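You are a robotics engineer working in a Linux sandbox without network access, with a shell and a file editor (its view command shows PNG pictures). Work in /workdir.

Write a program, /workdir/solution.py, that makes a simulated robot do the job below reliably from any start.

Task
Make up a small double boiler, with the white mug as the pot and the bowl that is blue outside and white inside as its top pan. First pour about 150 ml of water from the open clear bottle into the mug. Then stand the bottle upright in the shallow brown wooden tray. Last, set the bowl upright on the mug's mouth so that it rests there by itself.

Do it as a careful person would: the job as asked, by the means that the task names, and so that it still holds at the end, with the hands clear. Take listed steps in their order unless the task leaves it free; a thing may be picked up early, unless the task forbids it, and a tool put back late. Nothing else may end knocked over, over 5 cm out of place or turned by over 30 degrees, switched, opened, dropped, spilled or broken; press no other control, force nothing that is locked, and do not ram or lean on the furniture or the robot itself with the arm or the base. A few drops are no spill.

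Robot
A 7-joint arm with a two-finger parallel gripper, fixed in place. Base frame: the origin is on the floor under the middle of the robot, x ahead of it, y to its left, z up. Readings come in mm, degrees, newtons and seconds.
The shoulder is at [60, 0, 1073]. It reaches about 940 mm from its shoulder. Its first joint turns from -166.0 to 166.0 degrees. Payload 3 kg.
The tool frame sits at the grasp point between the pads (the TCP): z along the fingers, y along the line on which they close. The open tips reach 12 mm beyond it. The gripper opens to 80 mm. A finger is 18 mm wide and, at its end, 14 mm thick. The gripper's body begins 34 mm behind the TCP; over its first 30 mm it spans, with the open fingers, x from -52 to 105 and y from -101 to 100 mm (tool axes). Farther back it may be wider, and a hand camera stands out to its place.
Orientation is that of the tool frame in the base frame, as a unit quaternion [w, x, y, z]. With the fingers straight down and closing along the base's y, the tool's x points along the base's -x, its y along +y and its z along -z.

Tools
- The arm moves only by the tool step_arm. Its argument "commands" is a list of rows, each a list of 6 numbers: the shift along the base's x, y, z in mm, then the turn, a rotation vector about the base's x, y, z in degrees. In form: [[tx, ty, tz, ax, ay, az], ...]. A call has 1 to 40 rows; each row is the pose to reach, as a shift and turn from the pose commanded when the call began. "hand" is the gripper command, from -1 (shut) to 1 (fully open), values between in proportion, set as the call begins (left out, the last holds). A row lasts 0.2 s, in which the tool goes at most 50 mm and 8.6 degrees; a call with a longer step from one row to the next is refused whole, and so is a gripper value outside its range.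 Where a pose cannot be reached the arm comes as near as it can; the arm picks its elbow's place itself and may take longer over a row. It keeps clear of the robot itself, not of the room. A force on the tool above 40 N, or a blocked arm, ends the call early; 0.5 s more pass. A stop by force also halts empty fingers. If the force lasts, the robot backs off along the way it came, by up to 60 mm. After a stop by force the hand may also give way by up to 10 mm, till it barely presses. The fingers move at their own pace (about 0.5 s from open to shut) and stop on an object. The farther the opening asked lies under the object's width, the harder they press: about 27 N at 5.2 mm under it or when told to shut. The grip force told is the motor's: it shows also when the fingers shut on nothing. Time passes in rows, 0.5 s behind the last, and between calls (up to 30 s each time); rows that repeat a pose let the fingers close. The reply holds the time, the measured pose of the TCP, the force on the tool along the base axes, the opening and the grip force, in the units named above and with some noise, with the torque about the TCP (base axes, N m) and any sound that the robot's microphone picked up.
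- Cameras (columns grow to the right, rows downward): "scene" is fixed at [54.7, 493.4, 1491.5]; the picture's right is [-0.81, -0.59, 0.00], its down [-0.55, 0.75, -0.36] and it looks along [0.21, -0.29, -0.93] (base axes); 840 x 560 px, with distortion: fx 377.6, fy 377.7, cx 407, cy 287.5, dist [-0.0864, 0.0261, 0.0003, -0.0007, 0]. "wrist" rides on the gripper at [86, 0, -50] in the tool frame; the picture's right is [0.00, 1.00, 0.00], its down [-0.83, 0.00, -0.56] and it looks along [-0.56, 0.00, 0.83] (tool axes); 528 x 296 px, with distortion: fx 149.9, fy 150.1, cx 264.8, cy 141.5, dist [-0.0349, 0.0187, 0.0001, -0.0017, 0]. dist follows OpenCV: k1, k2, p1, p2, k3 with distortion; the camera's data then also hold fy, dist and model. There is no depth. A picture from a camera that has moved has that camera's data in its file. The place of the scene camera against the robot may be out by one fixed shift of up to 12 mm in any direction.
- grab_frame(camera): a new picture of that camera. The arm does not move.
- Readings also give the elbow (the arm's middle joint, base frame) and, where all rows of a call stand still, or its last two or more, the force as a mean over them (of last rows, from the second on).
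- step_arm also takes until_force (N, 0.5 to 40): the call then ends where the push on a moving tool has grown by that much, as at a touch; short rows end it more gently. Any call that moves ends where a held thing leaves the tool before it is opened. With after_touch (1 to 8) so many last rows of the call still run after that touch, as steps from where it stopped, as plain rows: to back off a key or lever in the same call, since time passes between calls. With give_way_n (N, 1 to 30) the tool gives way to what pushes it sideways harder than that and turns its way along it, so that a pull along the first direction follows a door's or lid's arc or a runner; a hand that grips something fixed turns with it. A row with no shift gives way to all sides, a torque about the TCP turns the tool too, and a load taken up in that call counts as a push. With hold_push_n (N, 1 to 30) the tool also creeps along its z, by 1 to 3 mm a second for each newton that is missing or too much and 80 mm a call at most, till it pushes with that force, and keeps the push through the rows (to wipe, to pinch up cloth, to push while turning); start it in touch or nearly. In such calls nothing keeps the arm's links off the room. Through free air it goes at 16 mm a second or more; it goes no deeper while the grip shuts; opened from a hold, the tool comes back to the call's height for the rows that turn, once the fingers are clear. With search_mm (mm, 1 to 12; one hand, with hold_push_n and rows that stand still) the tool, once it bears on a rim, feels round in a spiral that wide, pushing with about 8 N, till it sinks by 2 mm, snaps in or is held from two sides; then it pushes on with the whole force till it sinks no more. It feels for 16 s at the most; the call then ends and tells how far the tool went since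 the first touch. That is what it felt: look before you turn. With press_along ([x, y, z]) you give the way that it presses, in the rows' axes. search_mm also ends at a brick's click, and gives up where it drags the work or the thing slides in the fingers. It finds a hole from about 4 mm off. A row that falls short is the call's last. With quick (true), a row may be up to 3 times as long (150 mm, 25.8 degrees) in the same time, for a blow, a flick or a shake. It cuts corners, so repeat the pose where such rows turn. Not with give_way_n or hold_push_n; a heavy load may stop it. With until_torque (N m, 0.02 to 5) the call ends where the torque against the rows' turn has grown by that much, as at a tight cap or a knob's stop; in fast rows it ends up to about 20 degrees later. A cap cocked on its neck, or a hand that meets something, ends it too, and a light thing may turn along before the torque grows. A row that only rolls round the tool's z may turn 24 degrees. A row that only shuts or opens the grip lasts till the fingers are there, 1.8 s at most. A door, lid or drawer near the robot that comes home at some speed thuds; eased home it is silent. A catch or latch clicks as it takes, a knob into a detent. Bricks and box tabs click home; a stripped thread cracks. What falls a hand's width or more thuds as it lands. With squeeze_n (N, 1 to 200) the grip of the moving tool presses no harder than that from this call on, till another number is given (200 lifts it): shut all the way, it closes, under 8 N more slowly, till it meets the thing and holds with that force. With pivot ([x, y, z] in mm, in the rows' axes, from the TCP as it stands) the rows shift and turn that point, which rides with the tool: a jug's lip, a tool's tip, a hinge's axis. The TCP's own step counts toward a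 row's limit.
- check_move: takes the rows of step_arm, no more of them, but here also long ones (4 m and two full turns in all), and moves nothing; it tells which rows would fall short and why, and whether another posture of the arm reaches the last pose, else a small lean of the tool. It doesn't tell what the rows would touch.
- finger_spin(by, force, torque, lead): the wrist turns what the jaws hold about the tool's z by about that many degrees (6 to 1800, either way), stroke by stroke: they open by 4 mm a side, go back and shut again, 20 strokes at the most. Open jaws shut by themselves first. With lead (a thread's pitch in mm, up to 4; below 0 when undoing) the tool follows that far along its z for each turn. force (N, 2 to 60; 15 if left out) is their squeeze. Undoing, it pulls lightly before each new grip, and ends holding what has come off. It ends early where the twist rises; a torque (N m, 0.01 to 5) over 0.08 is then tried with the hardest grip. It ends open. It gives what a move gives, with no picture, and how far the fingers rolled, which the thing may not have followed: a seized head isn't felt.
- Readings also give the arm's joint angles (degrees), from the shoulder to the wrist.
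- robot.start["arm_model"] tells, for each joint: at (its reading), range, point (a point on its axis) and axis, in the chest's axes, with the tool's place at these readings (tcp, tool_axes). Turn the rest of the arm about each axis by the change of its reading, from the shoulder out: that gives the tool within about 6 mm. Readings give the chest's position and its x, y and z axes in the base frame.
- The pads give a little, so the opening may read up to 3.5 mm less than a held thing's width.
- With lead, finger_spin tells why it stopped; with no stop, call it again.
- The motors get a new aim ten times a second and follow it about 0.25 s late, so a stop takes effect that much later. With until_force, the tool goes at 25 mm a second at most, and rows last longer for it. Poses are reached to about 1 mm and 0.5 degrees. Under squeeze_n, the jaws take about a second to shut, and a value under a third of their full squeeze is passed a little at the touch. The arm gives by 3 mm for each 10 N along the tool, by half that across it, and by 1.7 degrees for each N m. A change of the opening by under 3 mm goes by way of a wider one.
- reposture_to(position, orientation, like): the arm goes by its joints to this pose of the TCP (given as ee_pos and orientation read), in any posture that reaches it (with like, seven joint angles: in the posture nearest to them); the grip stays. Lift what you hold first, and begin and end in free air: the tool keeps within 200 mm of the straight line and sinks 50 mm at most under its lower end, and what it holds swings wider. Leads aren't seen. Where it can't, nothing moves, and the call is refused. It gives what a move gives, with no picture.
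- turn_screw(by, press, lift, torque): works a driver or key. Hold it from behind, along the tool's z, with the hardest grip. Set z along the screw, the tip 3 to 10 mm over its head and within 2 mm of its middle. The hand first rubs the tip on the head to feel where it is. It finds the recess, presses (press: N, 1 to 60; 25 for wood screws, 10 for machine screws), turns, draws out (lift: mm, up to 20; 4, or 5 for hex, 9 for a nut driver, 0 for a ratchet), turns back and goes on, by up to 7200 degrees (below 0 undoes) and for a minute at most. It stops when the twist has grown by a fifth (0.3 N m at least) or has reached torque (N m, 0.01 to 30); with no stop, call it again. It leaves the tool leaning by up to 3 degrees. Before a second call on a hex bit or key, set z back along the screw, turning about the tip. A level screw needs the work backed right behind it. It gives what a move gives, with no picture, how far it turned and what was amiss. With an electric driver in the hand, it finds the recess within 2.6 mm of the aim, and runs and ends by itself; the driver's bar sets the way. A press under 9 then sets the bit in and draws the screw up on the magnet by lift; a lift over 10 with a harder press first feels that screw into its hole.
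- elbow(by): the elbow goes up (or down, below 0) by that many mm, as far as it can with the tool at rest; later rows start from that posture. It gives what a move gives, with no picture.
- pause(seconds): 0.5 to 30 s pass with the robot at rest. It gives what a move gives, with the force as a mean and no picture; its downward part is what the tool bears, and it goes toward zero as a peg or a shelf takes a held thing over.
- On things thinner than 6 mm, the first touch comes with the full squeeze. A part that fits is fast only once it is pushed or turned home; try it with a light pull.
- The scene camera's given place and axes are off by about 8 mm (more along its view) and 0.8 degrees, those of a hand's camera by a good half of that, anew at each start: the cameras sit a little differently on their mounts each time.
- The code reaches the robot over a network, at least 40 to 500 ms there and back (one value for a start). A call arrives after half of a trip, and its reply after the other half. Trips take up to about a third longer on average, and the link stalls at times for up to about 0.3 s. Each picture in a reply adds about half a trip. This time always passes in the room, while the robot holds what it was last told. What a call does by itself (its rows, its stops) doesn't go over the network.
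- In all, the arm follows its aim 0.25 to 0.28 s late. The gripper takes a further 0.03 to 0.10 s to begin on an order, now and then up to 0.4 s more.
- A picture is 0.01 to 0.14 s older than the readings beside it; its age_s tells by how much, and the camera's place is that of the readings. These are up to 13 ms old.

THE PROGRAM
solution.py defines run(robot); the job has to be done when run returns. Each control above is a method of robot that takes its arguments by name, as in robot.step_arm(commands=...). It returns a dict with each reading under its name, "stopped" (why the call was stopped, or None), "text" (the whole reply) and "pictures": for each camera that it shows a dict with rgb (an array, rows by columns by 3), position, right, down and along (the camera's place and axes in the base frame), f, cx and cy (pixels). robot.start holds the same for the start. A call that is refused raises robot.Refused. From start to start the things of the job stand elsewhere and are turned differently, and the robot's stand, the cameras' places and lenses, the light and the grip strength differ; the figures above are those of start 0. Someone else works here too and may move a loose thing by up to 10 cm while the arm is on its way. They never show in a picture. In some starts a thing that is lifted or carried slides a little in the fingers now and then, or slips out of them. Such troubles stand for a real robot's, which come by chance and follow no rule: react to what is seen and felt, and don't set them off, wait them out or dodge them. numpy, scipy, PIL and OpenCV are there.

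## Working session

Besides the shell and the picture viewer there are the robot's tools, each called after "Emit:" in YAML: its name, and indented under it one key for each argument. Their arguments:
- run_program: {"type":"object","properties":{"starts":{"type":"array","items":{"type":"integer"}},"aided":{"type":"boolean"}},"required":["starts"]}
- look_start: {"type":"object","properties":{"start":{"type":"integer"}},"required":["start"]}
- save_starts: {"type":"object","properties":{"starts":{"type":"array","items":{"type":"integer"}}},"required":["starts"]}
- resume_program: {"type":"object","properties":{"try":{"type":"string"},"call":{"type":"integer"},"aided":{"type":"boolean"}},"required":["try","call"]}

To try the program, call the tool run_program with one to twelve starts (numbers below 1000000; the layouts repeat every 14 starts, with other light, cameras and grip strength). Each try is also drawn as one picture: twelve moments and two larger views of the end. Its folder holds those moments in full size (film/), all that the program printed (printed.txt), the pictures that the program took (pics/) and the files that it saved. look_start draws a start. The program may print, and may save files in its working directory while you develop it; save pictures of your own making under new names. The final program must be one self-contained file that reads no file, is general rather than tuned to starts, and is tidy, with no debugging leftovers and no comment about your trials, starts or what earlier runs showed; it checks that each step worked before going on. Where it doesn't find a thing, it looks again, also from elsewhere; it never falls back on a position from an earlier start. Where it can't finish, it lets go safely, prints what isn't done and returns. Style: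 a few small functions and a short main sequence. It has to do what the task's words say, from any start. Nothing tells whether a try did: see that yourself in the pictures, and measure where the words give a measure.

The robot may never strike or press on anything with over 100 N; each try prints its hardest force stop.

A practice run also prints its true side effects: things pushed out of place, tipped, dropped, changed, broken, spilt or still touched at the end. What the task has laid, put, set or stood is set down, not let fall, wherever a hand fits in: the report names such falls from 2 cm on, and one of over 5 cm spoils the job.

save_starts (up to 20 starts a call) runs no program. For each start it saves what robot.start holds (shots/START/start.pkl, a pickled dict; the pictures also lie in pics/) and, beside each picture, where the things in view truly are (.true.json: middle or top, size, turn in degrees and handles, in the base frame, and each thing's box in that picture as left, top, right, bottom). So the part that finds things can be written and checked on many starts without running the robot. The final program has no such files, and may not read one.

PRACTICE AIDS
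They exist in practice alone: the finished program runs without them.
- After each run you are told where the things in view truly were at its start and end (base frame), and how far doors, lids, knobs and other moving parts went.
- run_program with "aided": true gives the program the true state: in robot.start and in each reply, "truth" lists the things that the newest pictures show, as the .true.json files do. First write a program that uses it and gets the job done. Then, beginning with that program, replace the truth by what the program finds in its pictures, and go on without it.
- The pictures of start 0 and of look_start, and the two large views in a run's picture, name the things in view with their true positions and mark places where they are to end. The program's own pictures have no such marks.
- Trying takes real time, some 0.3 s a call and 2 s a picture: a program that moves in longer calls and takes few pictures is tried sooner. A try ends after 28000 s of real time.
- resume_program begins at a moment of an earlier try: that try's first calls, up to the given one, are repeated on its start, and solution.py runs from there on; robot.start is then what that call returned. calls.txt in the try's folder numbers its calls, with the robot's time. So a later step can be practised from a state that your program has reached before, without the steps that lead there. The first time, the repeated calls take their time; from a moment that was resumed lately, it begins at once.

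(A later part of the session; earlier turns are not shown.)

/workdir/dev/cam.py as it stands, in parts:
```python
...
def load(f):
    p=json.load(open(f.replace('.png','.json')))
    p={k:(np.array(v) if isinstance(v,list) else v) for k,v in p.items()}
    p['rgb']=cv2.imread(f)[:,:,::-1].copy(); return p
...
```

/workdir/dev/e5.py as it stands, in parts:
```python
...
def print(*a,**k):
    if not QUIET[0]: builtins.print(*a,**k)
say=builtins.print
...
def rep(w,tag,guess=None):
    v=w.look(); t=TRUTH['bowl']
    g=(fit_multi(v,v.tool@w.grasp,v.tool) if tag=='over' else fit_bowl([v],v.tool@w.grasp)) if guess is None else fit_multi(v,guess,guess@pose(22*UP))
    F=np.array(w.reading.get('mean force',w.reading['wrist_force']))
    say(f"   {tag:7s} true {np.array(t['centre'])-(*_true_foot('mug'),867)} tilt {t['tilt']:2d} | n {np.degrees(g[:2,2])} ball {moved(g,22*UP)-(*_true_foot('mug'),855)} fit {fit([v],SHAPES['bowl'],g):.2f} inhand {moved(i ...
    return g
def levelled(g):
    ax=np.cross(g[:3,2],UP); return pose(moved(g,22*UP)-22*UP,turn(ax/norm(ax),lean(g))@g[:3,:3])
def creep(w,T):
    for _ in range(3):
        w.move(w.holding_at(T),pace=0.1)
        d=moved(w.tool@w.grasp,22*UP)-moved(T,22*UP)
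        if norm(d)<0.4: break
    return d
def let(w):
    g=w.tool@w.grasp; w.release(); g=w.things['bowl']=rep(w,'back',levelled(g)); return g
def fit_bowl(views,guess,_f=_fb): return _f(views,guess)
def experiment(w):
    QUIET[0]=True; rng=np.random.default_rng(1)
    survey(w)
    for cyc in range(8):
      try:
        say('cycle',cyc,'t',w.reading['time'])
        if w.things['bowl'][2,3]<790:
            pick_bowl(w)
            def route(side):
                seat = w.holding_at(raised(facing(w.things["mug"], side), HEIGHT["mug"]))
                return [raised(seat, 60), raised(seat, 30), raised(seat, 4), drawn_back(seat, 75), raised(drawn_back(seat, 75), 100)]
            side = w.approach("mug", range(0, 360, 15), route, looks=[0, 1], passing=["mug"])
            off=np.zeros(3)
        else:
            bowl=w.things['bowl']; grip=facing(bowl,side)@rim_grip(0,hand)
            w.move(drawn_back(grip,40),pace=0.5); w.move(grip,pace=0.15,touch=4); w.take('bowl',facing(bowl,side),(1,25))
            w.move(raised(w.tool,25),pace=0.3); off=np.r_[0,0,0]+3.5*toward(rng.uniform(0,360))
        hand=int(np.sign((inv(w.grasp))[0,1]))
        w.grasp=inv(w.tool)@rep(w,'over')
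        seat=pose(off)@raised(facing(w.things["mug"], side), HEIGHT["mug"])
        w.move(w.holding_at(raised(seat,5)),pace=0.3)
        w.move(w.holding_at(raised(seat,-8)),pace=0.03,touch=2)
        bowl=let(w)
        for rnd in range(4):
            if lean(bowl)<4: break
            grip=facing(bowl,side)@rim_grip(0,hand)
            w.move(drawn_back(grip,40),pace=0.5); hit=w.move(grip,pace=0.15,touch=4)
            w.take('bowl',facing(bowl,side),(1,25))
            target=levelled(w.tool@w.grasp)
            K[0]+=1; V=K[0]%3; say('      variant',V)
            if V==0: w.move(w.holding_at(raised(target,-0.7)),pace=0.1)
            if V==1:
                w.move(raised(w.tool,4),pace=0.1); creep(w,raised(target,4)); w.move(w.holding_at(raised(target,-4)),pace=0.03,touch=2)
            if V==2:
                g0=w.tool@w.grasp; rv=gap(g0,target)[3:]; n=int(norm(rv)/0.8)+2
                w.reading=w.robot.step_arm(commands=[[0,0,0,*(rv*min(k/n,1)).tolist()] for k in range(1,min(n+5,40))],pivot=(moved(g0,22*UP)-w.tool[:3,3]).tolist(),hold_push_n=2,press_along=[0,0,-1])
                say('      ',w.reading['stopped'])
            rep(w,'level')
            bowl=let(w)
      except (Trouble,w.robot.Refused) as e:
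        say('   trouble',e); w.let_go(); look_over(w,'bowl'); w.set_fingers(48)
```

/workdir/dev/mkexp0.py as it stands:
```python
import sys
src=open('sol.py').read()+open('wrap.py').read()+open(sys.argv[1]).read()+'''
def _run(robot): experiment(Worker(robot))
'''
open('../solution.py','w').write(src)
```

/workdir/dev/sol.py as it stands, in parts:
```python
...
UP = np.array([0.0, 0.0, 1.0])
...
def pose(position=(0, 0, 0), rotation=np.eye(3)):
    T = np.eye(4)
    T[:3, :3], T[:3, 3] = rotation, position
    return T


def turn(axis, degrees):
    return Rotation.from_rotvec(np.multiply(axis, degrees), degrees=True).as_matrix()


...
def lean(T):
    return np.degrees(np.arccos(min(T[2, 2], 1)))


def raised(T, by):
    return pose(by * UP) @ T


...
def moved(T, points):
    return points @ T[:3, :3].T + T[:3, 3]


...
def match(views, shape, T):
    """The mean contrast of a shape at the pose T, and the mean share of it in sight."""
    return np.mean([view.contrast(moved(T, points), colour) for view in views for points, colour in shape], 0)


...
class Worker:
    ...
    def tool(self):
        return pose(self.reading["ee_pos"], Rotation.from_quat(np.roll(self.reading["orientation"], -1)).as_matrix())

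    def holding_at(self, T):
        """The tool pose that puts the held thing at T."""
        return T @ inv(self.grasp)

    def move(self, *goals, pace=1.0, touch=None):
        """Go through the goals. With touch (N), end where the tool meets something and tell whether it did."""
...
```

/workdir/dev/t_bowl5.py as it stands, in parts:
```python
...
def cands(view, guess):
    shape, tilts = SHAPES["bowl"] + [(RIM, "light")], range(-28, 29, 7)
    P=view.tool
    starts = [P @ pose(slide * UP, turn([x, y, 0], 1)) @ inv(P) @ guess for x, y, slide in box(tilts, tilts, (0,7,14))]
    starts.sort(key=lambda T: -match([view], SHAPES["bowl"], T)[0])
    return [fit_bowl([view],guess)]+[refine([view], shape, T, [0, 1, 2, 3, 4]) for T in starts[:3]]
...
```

Emit:
run_program:
  starts: [21,24,27]
  aided: true

```text
start 21: the program ran to its end; ended at 739 s after 319 calls; force stops 0; side effects: none; picture: runs/015_start21/film.png
truly, at the start (base frame, mm): water bottle middle [499.0, 561.0, 846.0], turned -68.0 degrees; mug middle [368.0, 530.0, 787.0], turned 0.0 degrees; piece tray top [186.0, 553.0, 745.0], turned -27.0 degrees; bowl middle [420.0, 730.0, 774.0], turned 0.0 degrees; piece tray middle [186.0, 553.0, 751.0], turned -27.0 degrees
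truly, at the end (base frame, mm): water bottle middle [499.0, 561.0, 846.0], turned -68.0 degrees; mug middle [380.0, 532.0, 787.0], turned -12.0 degrees; piece tray top [186.0, 553.0, 745.0], turned -27.0 degrees; bowl middle [361.0, 536.0, 866.0], turned -9.0 degrees; piece tray middle [186.0, 553.0, 751.0], turned -27.0 degrees; lid middle [230.0, 800.0, 746.0], turned 0.0 degrees; clock start key middle [305.0, 936.0, 787.0], slid to -0.0 (shut 0.0, open 2.0); clock minutes key middle [350.0, 936.0, 787.0], slid to -0.0 (shut 0.0, open 2.0)
truly, parts that move: clock minutes key slides from 0 (shut) to 2 (open) mm: -0 at the start, -0 to -0 on the way, -0 at the end; clock start key slides from 0 (shut) to 2 (open) mm: -0 at the start, -0 to -0 on the way, -0 at the end; clock clear key slides from 0 (shut) to 2 (open) mm: -0 at the start, -0 to -0 on the way, -0 at the end; clock rocker turns from -6 (shut) to 6 (open) degrees: 6 at the start, 6 to 6 on the way, 6 at the end; clock battery lid turns from 0 (shut) to 110 (open) degrees: -0 at the start, -0 to -0 on the way, -0 at the end
8  0.9] ball [ 0.2 -0.7  1.6] fit 0.51 inhand [ -1.1 -58.5 109.7] w 48.1 F [ 0.2  1.1 -0.6]
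      variant 1
   level   true [ 1.5 -1.1  3. ] tilt  3 | n [-2.2 -0.9] ball [ 2.9 -0.6  3.6] fit 0.45 inhand [  0.9 -62.8  35.1] w 9.9 F [ 0.  -0.1 -2.2]
   back    true [-2.5 -0.4 -1. ] tilt 10 | n [-8.1  0.9] ball [-0.4 -1.   1.8] fit 0.51 inhand [ -0.7 -58.  111.2] w 48.3 F [ 1.  -0.2 -0.2]
cycle 5 t 570.1
   over    true [-0.5 -1.4 26. ] tilt 10 | n [-10.9  -0.8] ball [ 6.8  1.9 26.3] fit 0.31 inhand [ -2.1 -66.3  39.6] w 10.3 F [-0.3  0.8 -2.5]
   back    true [-13.5  -4.4   2. ] tilt  0 | n [1.2 0. ] ball [-13.4  -3.9   4.3] fit 0.55 inhand [  0.4 -63.4 109.7] w 48.1 F [ 0.1 -0.6  0.5]
cycle 6 t 594.1
   over    true [-11.5  -1.4  28. ] tilt  1 | n [-0.5  0.2] ball [-12.4  -0.3  29.9] fit 0.49 inhand [ -3.1 -61.7  35.9] w 10.2 F [-0.1 -0.5 -4.1]
   back    true [-11.5  -5.4   2. ] tilt  0 | n [0.6 1.1] ball [-10.4  -5.7   4.1] fit 0.54 inhand [ -2.9 -61.7 110.1] w 47.7 F [-0.7 -1.3  1. ]
cycle 7 t 618.6
   over    true [-8.5 -4.4 29. ] tilt  1 | n [-0.5  0.9] ball [-11.1  -4.1  31.1] fit 0.48 inhand [ -2.1 -60.   33.7] w 9.9 F [ 0.7 -0.5 -3.5]
   back    true [-0.5  0.6  1. ] tilt 17 | n [ 2.5 16.7] ball [ 0.6 -2.5  3.3] fit 0.51 inhand [-12.1 -66.2 112.3] w 48.0 F [0.1 0.5 0.3]
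      variant 2
       None
   level   true [-0.5 -2.1  3. ] tilt  3 | n [-3.1  1.5] ball [ 1.8 -1.8  3.4] fit 0.44 inhand [ -0.8 -63.5  35. ] w 9.9 F [ 0.1 -0.4  2.1]
   back    true [-1.5  1.9  0. ] tilt 11 | n [-4.3 10.2] ball [ 0.  -0.2  2.2] fit 0.51 inhand [ -4.3 -62.  108.6] w 48.2 F [-0.5 -0.2 -0.1]
      variant 0
   level   true [ 1.5 -1.4  2. ] tilt  2 | n [-2.6  0.1] ball [2.4 0.2 2.9] fit 0.45 inhand [ -2.  -62.8  35.3] w 9.8 F [-0.3  1.1 -0.3]
   back    true [-1.5 -0.4  0. ] tilt 10 | n [-8.2  1.5] ball [ 0.4 -0.6  1.7] fit 0.51 inhand [ -2.4 -59.3 110.5] w 48.1 F [ 0.5  0.3 -0.3]
      variant 1
   level   true [ 1.5 -0.4  2. ] tilt  3 | n [-2.2 -0.6] ball [2.4 1.3 2.9] fit 0.45 inhand [ -0.9 -62.4  35.1] w 10.0 F [-0.1 -0.3 -2. ]
   back    true [-1.6  0.3 -1. ] tilt  9 | n [-7.4  1.2] ball [ 0.4 -0.7  1.6] fit 0.51 inhand [  0.2 -58.9 109.5] w 48.0 F [-0.2 -0.3  0. ]
      variant 2
       None
   level   true [ 1.4 -0.7  1. ] tilt  5 | n [-5.3  0.1] ball [3.2 0.7 1.6] fit 0.43 inhand [ -2.  -64.   32.8] w 10.1 F [-1.6 -0.1  3. ]
   back    true [-1.6  0.3 -1. ] tilt  9 | n [-8.2  1.3] ball [0.5 0.3 1.4] fit 0.51 inhand [ -3.1 -60.9 106.3] w 48.1 F [ 0.5  0.  -0.4]

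start 24: the program ran to its end; ended at 490 s after 248 calls; force stops 0; side effects: none; picture: runs/015_start24/film.png
truly, at the start (base frame, mm): water bottle middle [602.0, 410.0, 846.0], turned -111.0 degrees; mug middle [418.0, 480.0, 787.0], turned 0.0 degrees; piece tray top [52.0, 406.0, 745.0], turned 96.0 degrees; bowl middle [470.0, 680.0, 774.0], turned 0.0 degrees
truly, at the end (base frame, mm): water bottle middle [602.0, 410.0, 846.0], turned -111.0 degrees; mug middle [431.0, 480.0, 789.0], turned 11.0 degrees; piece tray top [52.0, 406.0, 745.0], turned 96.0 degrees; bowl middle [315.0, 481.0, 785.0], turned -11.0 degrees
truly, parts that move: clock clear key slides from 0 (shut) to 2 (open) mm: -0 at the start, -0 to -0 on the way, -0 at the end; clock rocker turns from -6 (shut) to 6 (open) degrees: 6 at the start, 6 to 6 on the way, 6 at the end; clock battery lid turns from 0 (shut) to 110 (open) degrees: -0 at the start, -0 to -0 on the way, -0 at the end; clock minutes key slides from 0 (shut) to 2 (open) mm: -0 at the start, -0 to -0 on the way, -0 at the end; clock start key slides from 0 (shut) to 2 (open) mm: -0 at the start, -0 to -0 on the way, -0 at the end; kitchen scale tare button slides from 0 (shut) to 2 (open) mm: -0 at the start, -0 to -0 on the way, -0 at the end
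-12.7] ball [-0.3  3.   0.2] fit 0.42 inhand [  4.6 -65.1 112.9] w 48.1 F [-0.9  0.8  0.6]
      variant 0
   level   true [0.7 2.2 3. ] tilt  2 | n [-0.4 -0.3] ball [2.1 4.1 2. ] fit 0.26 inhand [ -2.  -61.3  35.2] w 11.3 F [-3.  -0.4  5.8]
   back    true [-1.3 -1.8  0. ] tilt  6 | n [-2.8 -4.5] ball [ 0.3  0.8 -0.2] fit 0.41 inhand [  2.8 -61.7 111.8] w 48.3 F [-0.5 -0.1  0. ]
      variant 1
   level   true [-0.3 -0.8  2. ] tilt  2 | n [-0.7  0.4] ball [0.2 0.9 2.2] fit 0.25 inhand [ -2.2 -61.3  34.4] w 11.8 F [0.4 1.2 0.4]
   back    true [-0.3  2.2  0. ] tilt 10 | n [-0.1  9.7] ball [ 0.8  1.7 -1.1] fit 0.43 inhand [ -4.9 -58.5 112.2] w 47.5 F [ 0.2  0.1 -0.1]
      variant 2
       None
   level   true [0.7 0.2 1. ] tilt  3 | n [0.5 2.2] ball [1.5 3.4 0.1] fit 0.26 inhand [ -2.7 -60.4  33.2] w 11.4 F [-2.1 -1.2  3. ]
   back    true [-1.3  1.2  0. ] tilt  5 | n [-1.   4.6] ball [ 0.2  1.7 -0.7] fit 0.41 inhand [  1.4 -60.5 107.8] w 48.4 F [ 0.   0.2 -0.5]
cycle 4 t 368.9
   over    true [ 1.7  3.2 27. ] tilt  6 | n [-0.7  5.7] ball [ 1.6  3.4 27.3] fit 0.23 inhand [ -3.2 -60.   35. ] w 11.0 F [ 0.4 -0.3 -3.5]
   back    true [1.6 0.5 0. ] tilt  7 | n [8.  2.3] ball [ 0.5  1.8 -1. ] fit 0.44 inhand [ -6.5 -62.7 114.2] w 48.0 F [ 0.5 -0.4  0.5]
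      variant 0
   level   true [0.5 0.1 0. ] tilt  2 | n [1.1 0.7] ball [ 0.7  3.1 -0.1] fit 0.27 inhand [ -4.  -60.1  34.1] w 9.8 F [-1.7 -0.4  0.2]
   back    true [0.5 0.1 0. ] tilt  2 | n [0.4 2. ] ball [ 1.5  1.9 -1.1] fit 0.41 inhand [ -3.  -60.7 110.7] w 47.9 F [0.2 0.  0. ]
cycle 5 t 407.5
   over    true [ 0.5  0.4 24. ] tilt  1 | n [1.4 0.8] ball [ 0.8  3.2 23.7] fit 0.25 inhand [ -0.9 -59.4  34.3] w 10.2 F [ 0.3 -0.2 -3. ]
   back    true [-12.5   5.4   2. ] tilt  0 | n [1.2 0. ] ball [-11.1   6.5   1.4] fit 0.42 inhand [ -0.5 -58.6 110.4] w 48.1 F [ 0.6 -0.1  0.1]
cycle 6 t 427.3
   over    true [-10.5   5.4  29. ] tilt  1 | n [0.8 0.2] ball [-8.8  7.1 27.9] fit 0.27 inhand [ -1.7 -61.3  35.1] w 9.9 F [-0.7  0.2 -2.8]
   back    true [-15.5   4.4   2. ] tilt  0 | n [1.3 0. ] ball [-14.8   5.8   1.4] fit 0.43 inhand [ -0.7 -59.  109.9] w 48.0 F [-0.4  0.6 -1.3]
cycle 7 t 447.1
   over    true [-13.5   5.4  28. ] tilt  1 | n [0.9 0.6] ball [-11.9   6.8  27. ] fit 0.26 inhand [ -2.8 -61.8  36.6] w 10.0 F [-0.4  1.3 -3. ]
   back    true [-98.5   4.4 -82. ] tilt 24 | n [ 0.7 26.8] ball [-15.    1.5  -3.3] fit 0.00 inhand [ -7.4 -55.7 115.5] w 47.7 F [0.9 0.3 0.2]
   trouble the fingers missed the bowl

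start 27: the program ran to its end; ended at 595 s after 267 calls; force stops 0; side effects: none; picture: runs/015_start27/film.png
truly, at the start (base frame, mm): water bottle middle [679.0, 452.0, 846.0], turned -79.0 degrees; mug middle [418.0, 530.0, 787.0], turned 0.0 degrees; piece tray top [224.0, 602.0, 745.0], turned -174.0 degrees; bowl middle [470.0, 730.0, 774.0], turned 0.0 degrees
truly, at the end (base frame, mm): water bottle middle [679.0, 452.0, 846.0], turned -79.0 degrees; mug middle [422.0, 528.0, 787.0], turned -1.0 degrees; piece tray top [224.0, 602.0, 745.0], turned -174.0 degrees; bowl middle [404.0, 528.0, 867.0], turned -43.0 degrees; piece tray middle [224.0, 602.0, 751.0], turned -174.0 degrees; lid middle [280.0, 800.0, 746.0], turned 0.0 degrees; clock rocker middle [399.0, 963.0, 787.0], turned to 6.0 degrees (shut -6.0, open 6.0); chess clock middle [400.0, 970.0, 764.0], turned 0.0 degrees
truly, parts that move: clock rocker turns from -6 (shut) to 6 (open) degrees: 6 at the start, 6 to 6 on the way, 6 at the end; clock battery lid turns from 0 (shut) to 110 (open) degrees: -0 at the start, -0 to -0 on the way, -0 at the end; clock minutes key slides from 0 (shut) to 2 (open) mm: -0 at the start, -0 to -0 on the way, -0 at the end; clock clear key slides from 0 (shut) to 2 (open) mm: -0 at the start, -0 to -0 on the way, -0 at the end; clock start key slides from 0 (shut) to 2 (open) mm: -0 at the start, -0 to -0 on the way, -0 at the end; kitchen scale tare button slides from 0 (shut) to 2 (open) mm: -0 at the start, -0 to -0 on the way, -0 at the end
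 n [-1.6  2.1] ball [-1.5 -0.3 -0.1] fit 0.42 inhand [ -0.  -62.5 108.5] w 47.9 F [ 0.6 -0.1 -0.5]
cycle 4 t 411.0
   over    true [-1.2  0.  27. ] tilt  3 | n [-1.2  2.1] ball [-3.3  0.6 26. ] fit 0.22 inhand [  1.3 -57.5  37.3] w 10.4 F [ 0.7 -0.7 -3.2]
   back    true [-2.2  2.   0. ] tilt 10 | n [-4.9  8.5] ball [-1.8 -0.5 -0.1] fit 0.44 inhand [  0.1 -56.1 113.7] w 48.2 F [-0.2  0.3 -0.2]
      variant 0
   level   true [-1.2 -0.7  0. ] tilt  2 | n [-1.5 -0.8] ball [-1.8  1.6  0.6] fit 0.26 inhand [ -0.8 -59.9  32.8] w 9.9 F [ 0.5 -0.1 -2. ]
   back    true [-1.2 -0.7  0. ] tilt  2 | n [-1.5  0.4] ball [-0.8 -0.6  0.5] fit 0.43 inhand [ -0.9 -59.7 109.1] w 48.0 F [-0.2  0.8  0.2]
cycle 5 t 454.9
   over    true [-1.2  0.3 26. ] tilt  2 | n [-1.4  1. ] ball [-0.2 -0.6 23.9] fit 0.23 inhand [ -1.4 -61.1  37.9] w 10.2 F [-0.3 -0.2 -4. ]
   back    true [-8.2  6.3  3. ] tilt 16 | n [ 12.3 -10.5] ball [-12.1   8.2   4.3] fit 0.54 inhand [ -1.  -58.1 108.6] w 48.5 F [0.7 0.1 0.1]
      variant 1
   level   true [-9.2  8.3  3. ] tilt  1 | n [-0.4 -0.4] ball [-9.7 10.1  2.8] fit 0.28 inhand [ -2.3 -60.8  35.3] w 10.2 F [-0.6 -0.6 -2.2]
   back    true [-9.2  9.3  2. ] tilt  0 | n [1.5 0. ] ball [-12.4   8.    3.4] fit 0.49 inhand [  0.5 -59.2 109.7] w 48.0 F [0.6 0.4 0.6]
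cycle 6 t 507.9
   over    true [-11.2   7.3  26. ] tilt  1 | n [-0.5 -0.6] ball [-10.2   8.7  25.6] fit 0.26 inhand [ -1.8 -62.1  38.7] w 9.9 F [ 0.7  0.2 -3.1]
   back    true [-10.2   1.3   2. ] tilt  0 | n [1.1 0.6] ball [-11.1   1.1   2.3] fit 0.46 inhand [ -0.2 -61.4 114. ] w 47.9 F [0.7 0.4 0.1]
cycle 7 t 530.4
   over    true [-8.2  1.3 26. ] tilt  1 | n [ 2.1 -0.7] ball [-10.6   4.5  26.6] fit 0.25 inhand [ -4.  -57.2  35. ] w 10.5 F [ 0.6  0.2 -3.4]
   back    true [0.8 2.3 0. ] tilt 11 | n [ 2.7 10.6] ball [-1.2 -0.9  0.7] fit 0.49 inhand [ -8.9 -55.6 112.8] w 48.1 F [ 1.   0.  -0.3]
      variant 2
       None
   level   true [-1.2 -1.3  1. ] tilt  4 | n [-2.8  2.4] ball [ 0.4 -0.3  1.2] fit 0.26 inhand [ -1.5 -62.8  35.4] w 10.0 F [-0.4  1.   2.1]
   back    true [-1.2  1.7  0. ] tilt 10 | n [-5.1  9. ] ball [-1.1 -0.2 -0.3] fit 0.43 inhand [ -1.3 -60.3 111.8] w 48.4 F [-0.9  0.2  0.3]
      variant 0
   level   true [-0.2 -0.3  0. ] tilt  2 | n [-1.4 -0.4] ball [ 0.7  1.  -0.2] fit 0.26 inhand [ -3.9 -61.6  35.3] w 10.1 F [-0.3 -0.5 -2.5]
   back    true [-0.2 -0.3  0. ] tilt  2 | n [-1.1  0.9] ball [-0.9 -0.6  0.6] fit 0.43 inhand [ -1.1 -60.8 109.7] w 47.8 F [ 0.2  0.1 -1. ]
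```

```bash
cd /workdir/runs; for s in 21 24 27; do echo "== $s"; python - <<E
import re
out=''
for l in open('015_start$s/printed.txt'):
    m=re.match(r'\s+(\w+)\s+true \[(.*?)\] tilt\s+(\d+) \| n \[(.*?)\].*F \[(.*?)\]',l)
    if l.startswith('cycle'): print(out); out=''
    elif 'variant' in l: out+=' >V'+l.split()[-1]
    elif m and m[1]=='back': out+=f" {m[3]}({','.join(str(round(float(x))) for x in m[4].split())})"
    elif m and m[1]=='level': out+=f"[{','.join(str(round(float(x))) for x in m[4].split())} Fz{float(m[5].split()[2]):.0f}]"
    elif 'trouble' in l: out+=l.strip()
print(out)
E
done; cat /tmp/t5.log; ls -la /tmp/cands.pkl
```

```text
== 21

 10(2,11) >V1[-2,0 Fz-1] 7(-5,-1) >V2[-4,-1 Fz3] 9(-7,0) >V0[-2,-1 Fz0] 9(-7,0) >V1[-1,-1 Fz-4] 8(-6,0)
 14(9,11) >V2[-3,1 Fz1] 9(-6,6) >V0[-2,1 Fz-2] 9(-7,4) >V1[-2,-1 Fz-2] 6(-5,0) >V2[-4,-1 Fz2] 7(-6,0)
 0(0,1)
 8(2,9) >V0[-2,0 Fz0] 8(-7,2) >V1[-1,-1 Fz-3] 10(-10,-3) >V2[-3,0 Fz2] 9(-8,0) >V0[-3,-1 Fz-2] 9(-8,1)
 14(4,14) >V1[-2,0 Fz-1] 10(-8,4) >V2[-5,0 Fz3] 7(-6,0) >V0[-2,-1 Fz-0] 9(-8,1) >V1[-2,-1 Fz-2] 10(-8,1)
 0(1,0)
 0(1,1)
 17(2,17) >V2[-3,2 Fz2] 11(-4,10) >V0[-3,0 Fz-0] 10(-8,2) >V1[-2,-1 Fz-2] 9(-7,1) >V2[-5,0 Fz3] 9(-8,1)
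== 24

 9(8,6) >V1[1,0 Fz-0] 9(-4,-8) >V2[0,0 Fz2] 10(-5,-7) >V0[-1,1 Fz2] 10(-6,6) >V1[-2,-1 Fz-4] 5(-3,-2)
 11(12,1) >V2[0,-1 Fz2] 1(0,0)
 11(12,1) >V0[0,0 Fz1] 11(-9,0) >V1[-1,-1 Fz-2] 3(-2,-1)
 21(9,-18) >V2[2,-2 Fz2] 14(6,-13) >V0[0,0 Fz6] 6(-3,-4) >V1[-1,0 Fz0] 10(0,10) >V2[0,2 Fz3] 5(-1,5)
 7(8,2) >V0[1,1 Fz0] 2(0,2)
 0(1,0)
 0(1,0)
 24(1,27)trouble the fingers missed the bowl
== 27

 8(8,-1) >V1[2,-1 Fz-0] 0(1,0)
 11(8,10) >V2[-2,1 Fz2] 10(1,10) >V0[-2,0 Fz0] 8(2,9) >V1[0,-1 Fz-3] 5(-2,4) >V2[-3,0 Fz2] 4(-3,2)
 10(5,9) >V0[0,2 Fz2] 8(1,8) >V1[-2,0 Fz-0] 9(-7,2) >V2[-5,3 Fz3] 8(-6,2) >V0[-2,0 Fz1] 9(-8,3)
 21(18,-11) >V1[0,1 Fz-2] 11(8,-9) >V2[-1,0 Fz2] 3(-2,2)
 10(-5,8) >V0[-2,-1 Fz-2] 2(-2,0)
 16(12,-10) >V1[0,0 Fz-2] 0(2,0)
 0(1,1)
 11(3,11) >V2[-3,2 Fz2] 10(-5,9) >V0[-1,0 Fz-2] 2(-1,1)
-rw-r--r-- 1 agent agent 356420 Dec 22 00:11 /tmp/cands.pkl
```

View /workdir/runs/015_start24/film.png

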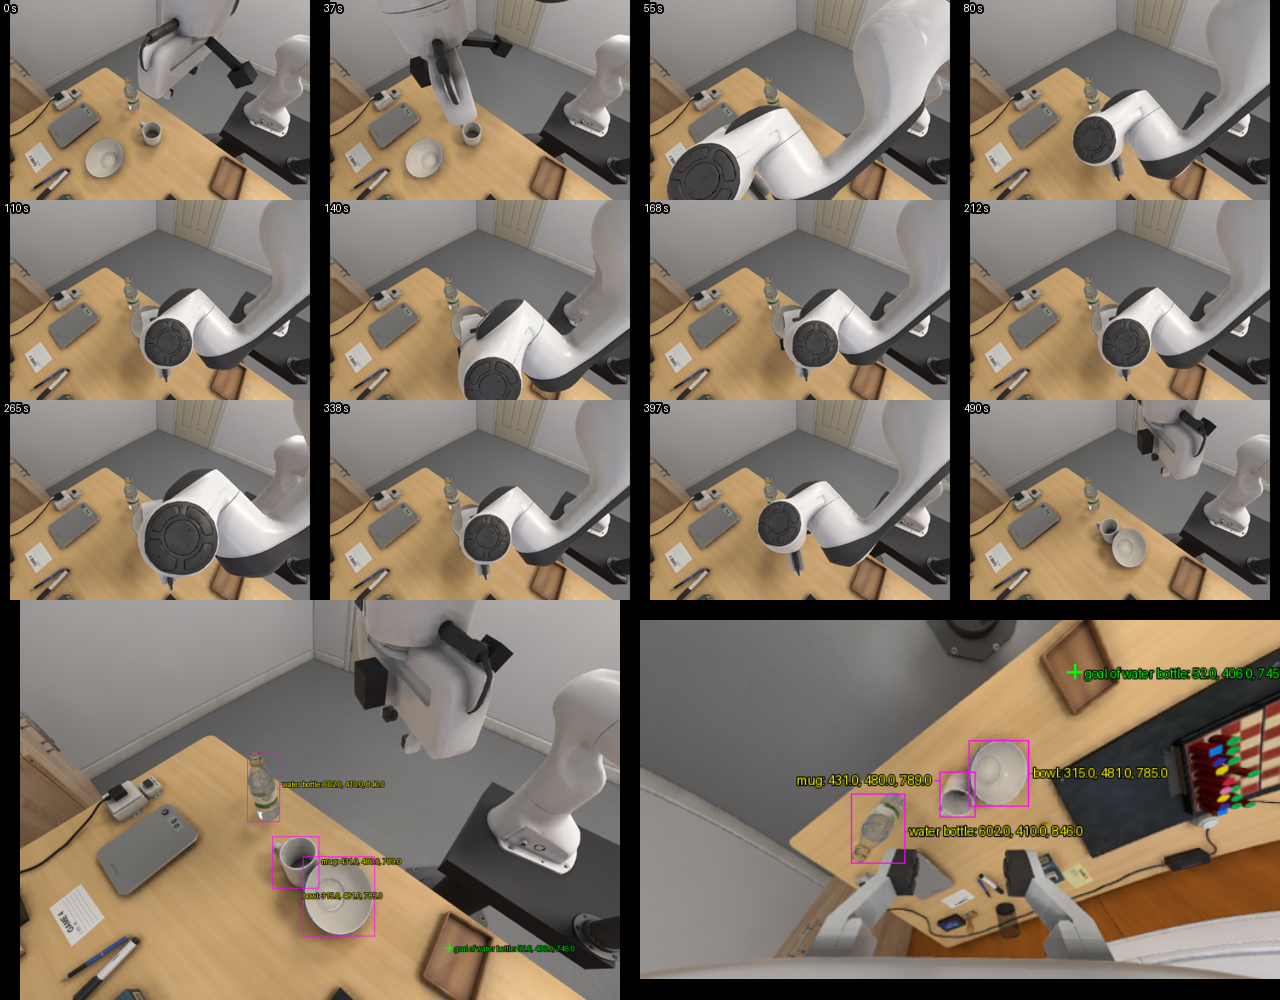

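```bash
cd /workdir/dev
python - <<'E'
import pickle
from sol import *
D=pickle.load(open('/tmp/cands.pkl','rb')); print(len(D))
def err(d,k):
    T=d['C'][k]; return norm((moved(T,34*UP)-d['true']['centre'])[:2]),abs(lean(T)-d['true']['tilt'])
def ev(name,f):
    E=np.array([err(d,f(d)) for d in D]); bad=[(d['f'][2:],d['i']) for d,e in zip(D,E) if e[0]>7 or e[1]>5]
    print(f'{name:28s} med {np.median(E,0).round(1)} p90 {np.percentile(E,90,axis=0).round(1)} bad {len(bad)}',bad[:5] if len(bad)<9 else '')
ev('local',lambda d:0)
ev('oracle',lambda d:np.argmin([sum(err(d,k)) for k in range(4)]))
for nm,w in dict(base=[1,1,1,0,0,0],blue=[1,1,1,1,0,0],blue2=[1,1,1,2,0,0],rimblue=[1,1,1,1,-1,0],rimblue2=[1,1,1,2,-2,0],light=[1,1,1,0,0,1],all=[1,1,1,1,-1,1],nocol=[0,0,1,1,-1,1]).items():
  for m in (0,0.1):
    ev(f'{nm} {m}',lambda d:np.argmax(np.array(d['S'])@w+[m,0,0,0]))
E
python - <<'E'
s=open('e5.py').read()
a=s.index("            K[0]+=1"); b=s.index("            rep(w,'level')")
s=s[:a]+"""            K[0]+=1; V=K[0]%3; say('      variant',V)
            if V==0:
                w.move(w.holding_at(raised(target,3)),pace=0.1); g=rep(w,'mid'); now=w.tool@w.grasp
                P=moved(now,45*UP); ax=np.cross(g[:3,2],UP); C=pose(P,turn(ax/norm(ax),lean(g)))@pose(-P)
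                w.grasp=inv(w.tool)@inv(C)@levelled(now)
                w.move(w.holding_at(raised(target,3)),pace=0.1); w.move(w.holding_at(raised(target,-4)),pace=0.03,touch=2)
            if V==1:
                w.move(w.holding_at(target),pace=0.1); g=rep(w,'mid'); now=w.tool@w.grasp
                P=moved(now,45*UP); ax=np.cross(g[:3,2],UP); C=pose(P,turn(ax/norm(ax),lean(g)))@pose(-P)
                w.grasp=inv(w.tool)@inv(C)@levelled(now)
                w.move(w.holding_at(target),pace=0.1)
            if V==2:
                out=(w.tool-target)[:3,3]*(1,1,0); out/=norm(out); P=moved(target,45*UP)
                w.move(w.holding_at(pose(P+0.5*out,turn(np.cross(out,UP),1.5))@pose(-P)@target),pace=0.1)
"""+s[b:]
s=s.replace("""g=w.things['bowl']=rep(w,'back',levelled(g)); return g""","""g=w.things['bowl']=rep(w,'back',levelled(g))
    if 3<lean(g)<14: w.things['mug'][:2,3]=moved(g,22*UP)[:2]
    return g""")
s=s.replace("3.5*toward","3*toward").replace("range(8):\n      try","range(9):\n      try").replace("range(4):\n            if lean","range(3):\n            if lean")
s=s.replace("        w.grasp=inv(w.tool)@rep(w,'over')\n","        w.grasp=inv(w.tool)@rep(w,'over'); o=(w.tool-w.tool@w.grasp)[:2,3]; say('   out',*(o/norm(o)).round(2))\n")
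open('e6.py','w').write(s)
E
python mkexp0.py e6.py; python -c "
import ast;ast.parse(open('../solution.py').read())"
```

```text
201
local                        med [2.7 0.7] p90 [5.8 3.2] bad 22 
oracle                       med [2.4 0.6] p90 [4.2 1.7] bad 12 
base 0                       med [2.7 0.6] p90 [5.6 2. ] bad 24 
base 0.1                     med [2.7 0.6] p90 [5.1 2. ] bad 19 
blue 0                       med [2.7 0.7] p90 [7.7 2. ] bad 28 
blue 0.1                     med [2.7 0.6] p90 [5.2 2. ] bad 20 
blue2 0                      med [2.8 0.7] p90 [11.2  3.1] bad 37 
blue2 0.1                    med [2.7 0.6] p90 [5.6 2. ] bad 22 
rimblue 0                    med [2.8 0.7] p90 [11.9  6.5] bad 39 
rimblue 0.1                  med [2.7 0.7] p90 [5.6 2.5] bad 25 
rimblue2 0                   med [2.9 0.8] p90 [14.3 10. ] bad 53 
rimblue2 0.1                 med [2.8 0.7] p90 [11.9  5.3] bad 36 
light 0                      med [2.7 0.6] p90 [4.8 1.7] bad 16 
light 0.1                    med [2.7 0.6] p90 [4.7 1.9] bad 15 
all 0                        med [2.7 0.6] p90 [5.6 1.8] bad 22 
all 0.1                      med [2.7 0.6] p90 [5.  1.8] bad 19 
nocol 0                      med [2.7 0.6] p90 [7.3 1.8] bad 27 
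nocol 0.1                    med [2.7 0.6] p90 [5.5 1.8] bad 21 
```

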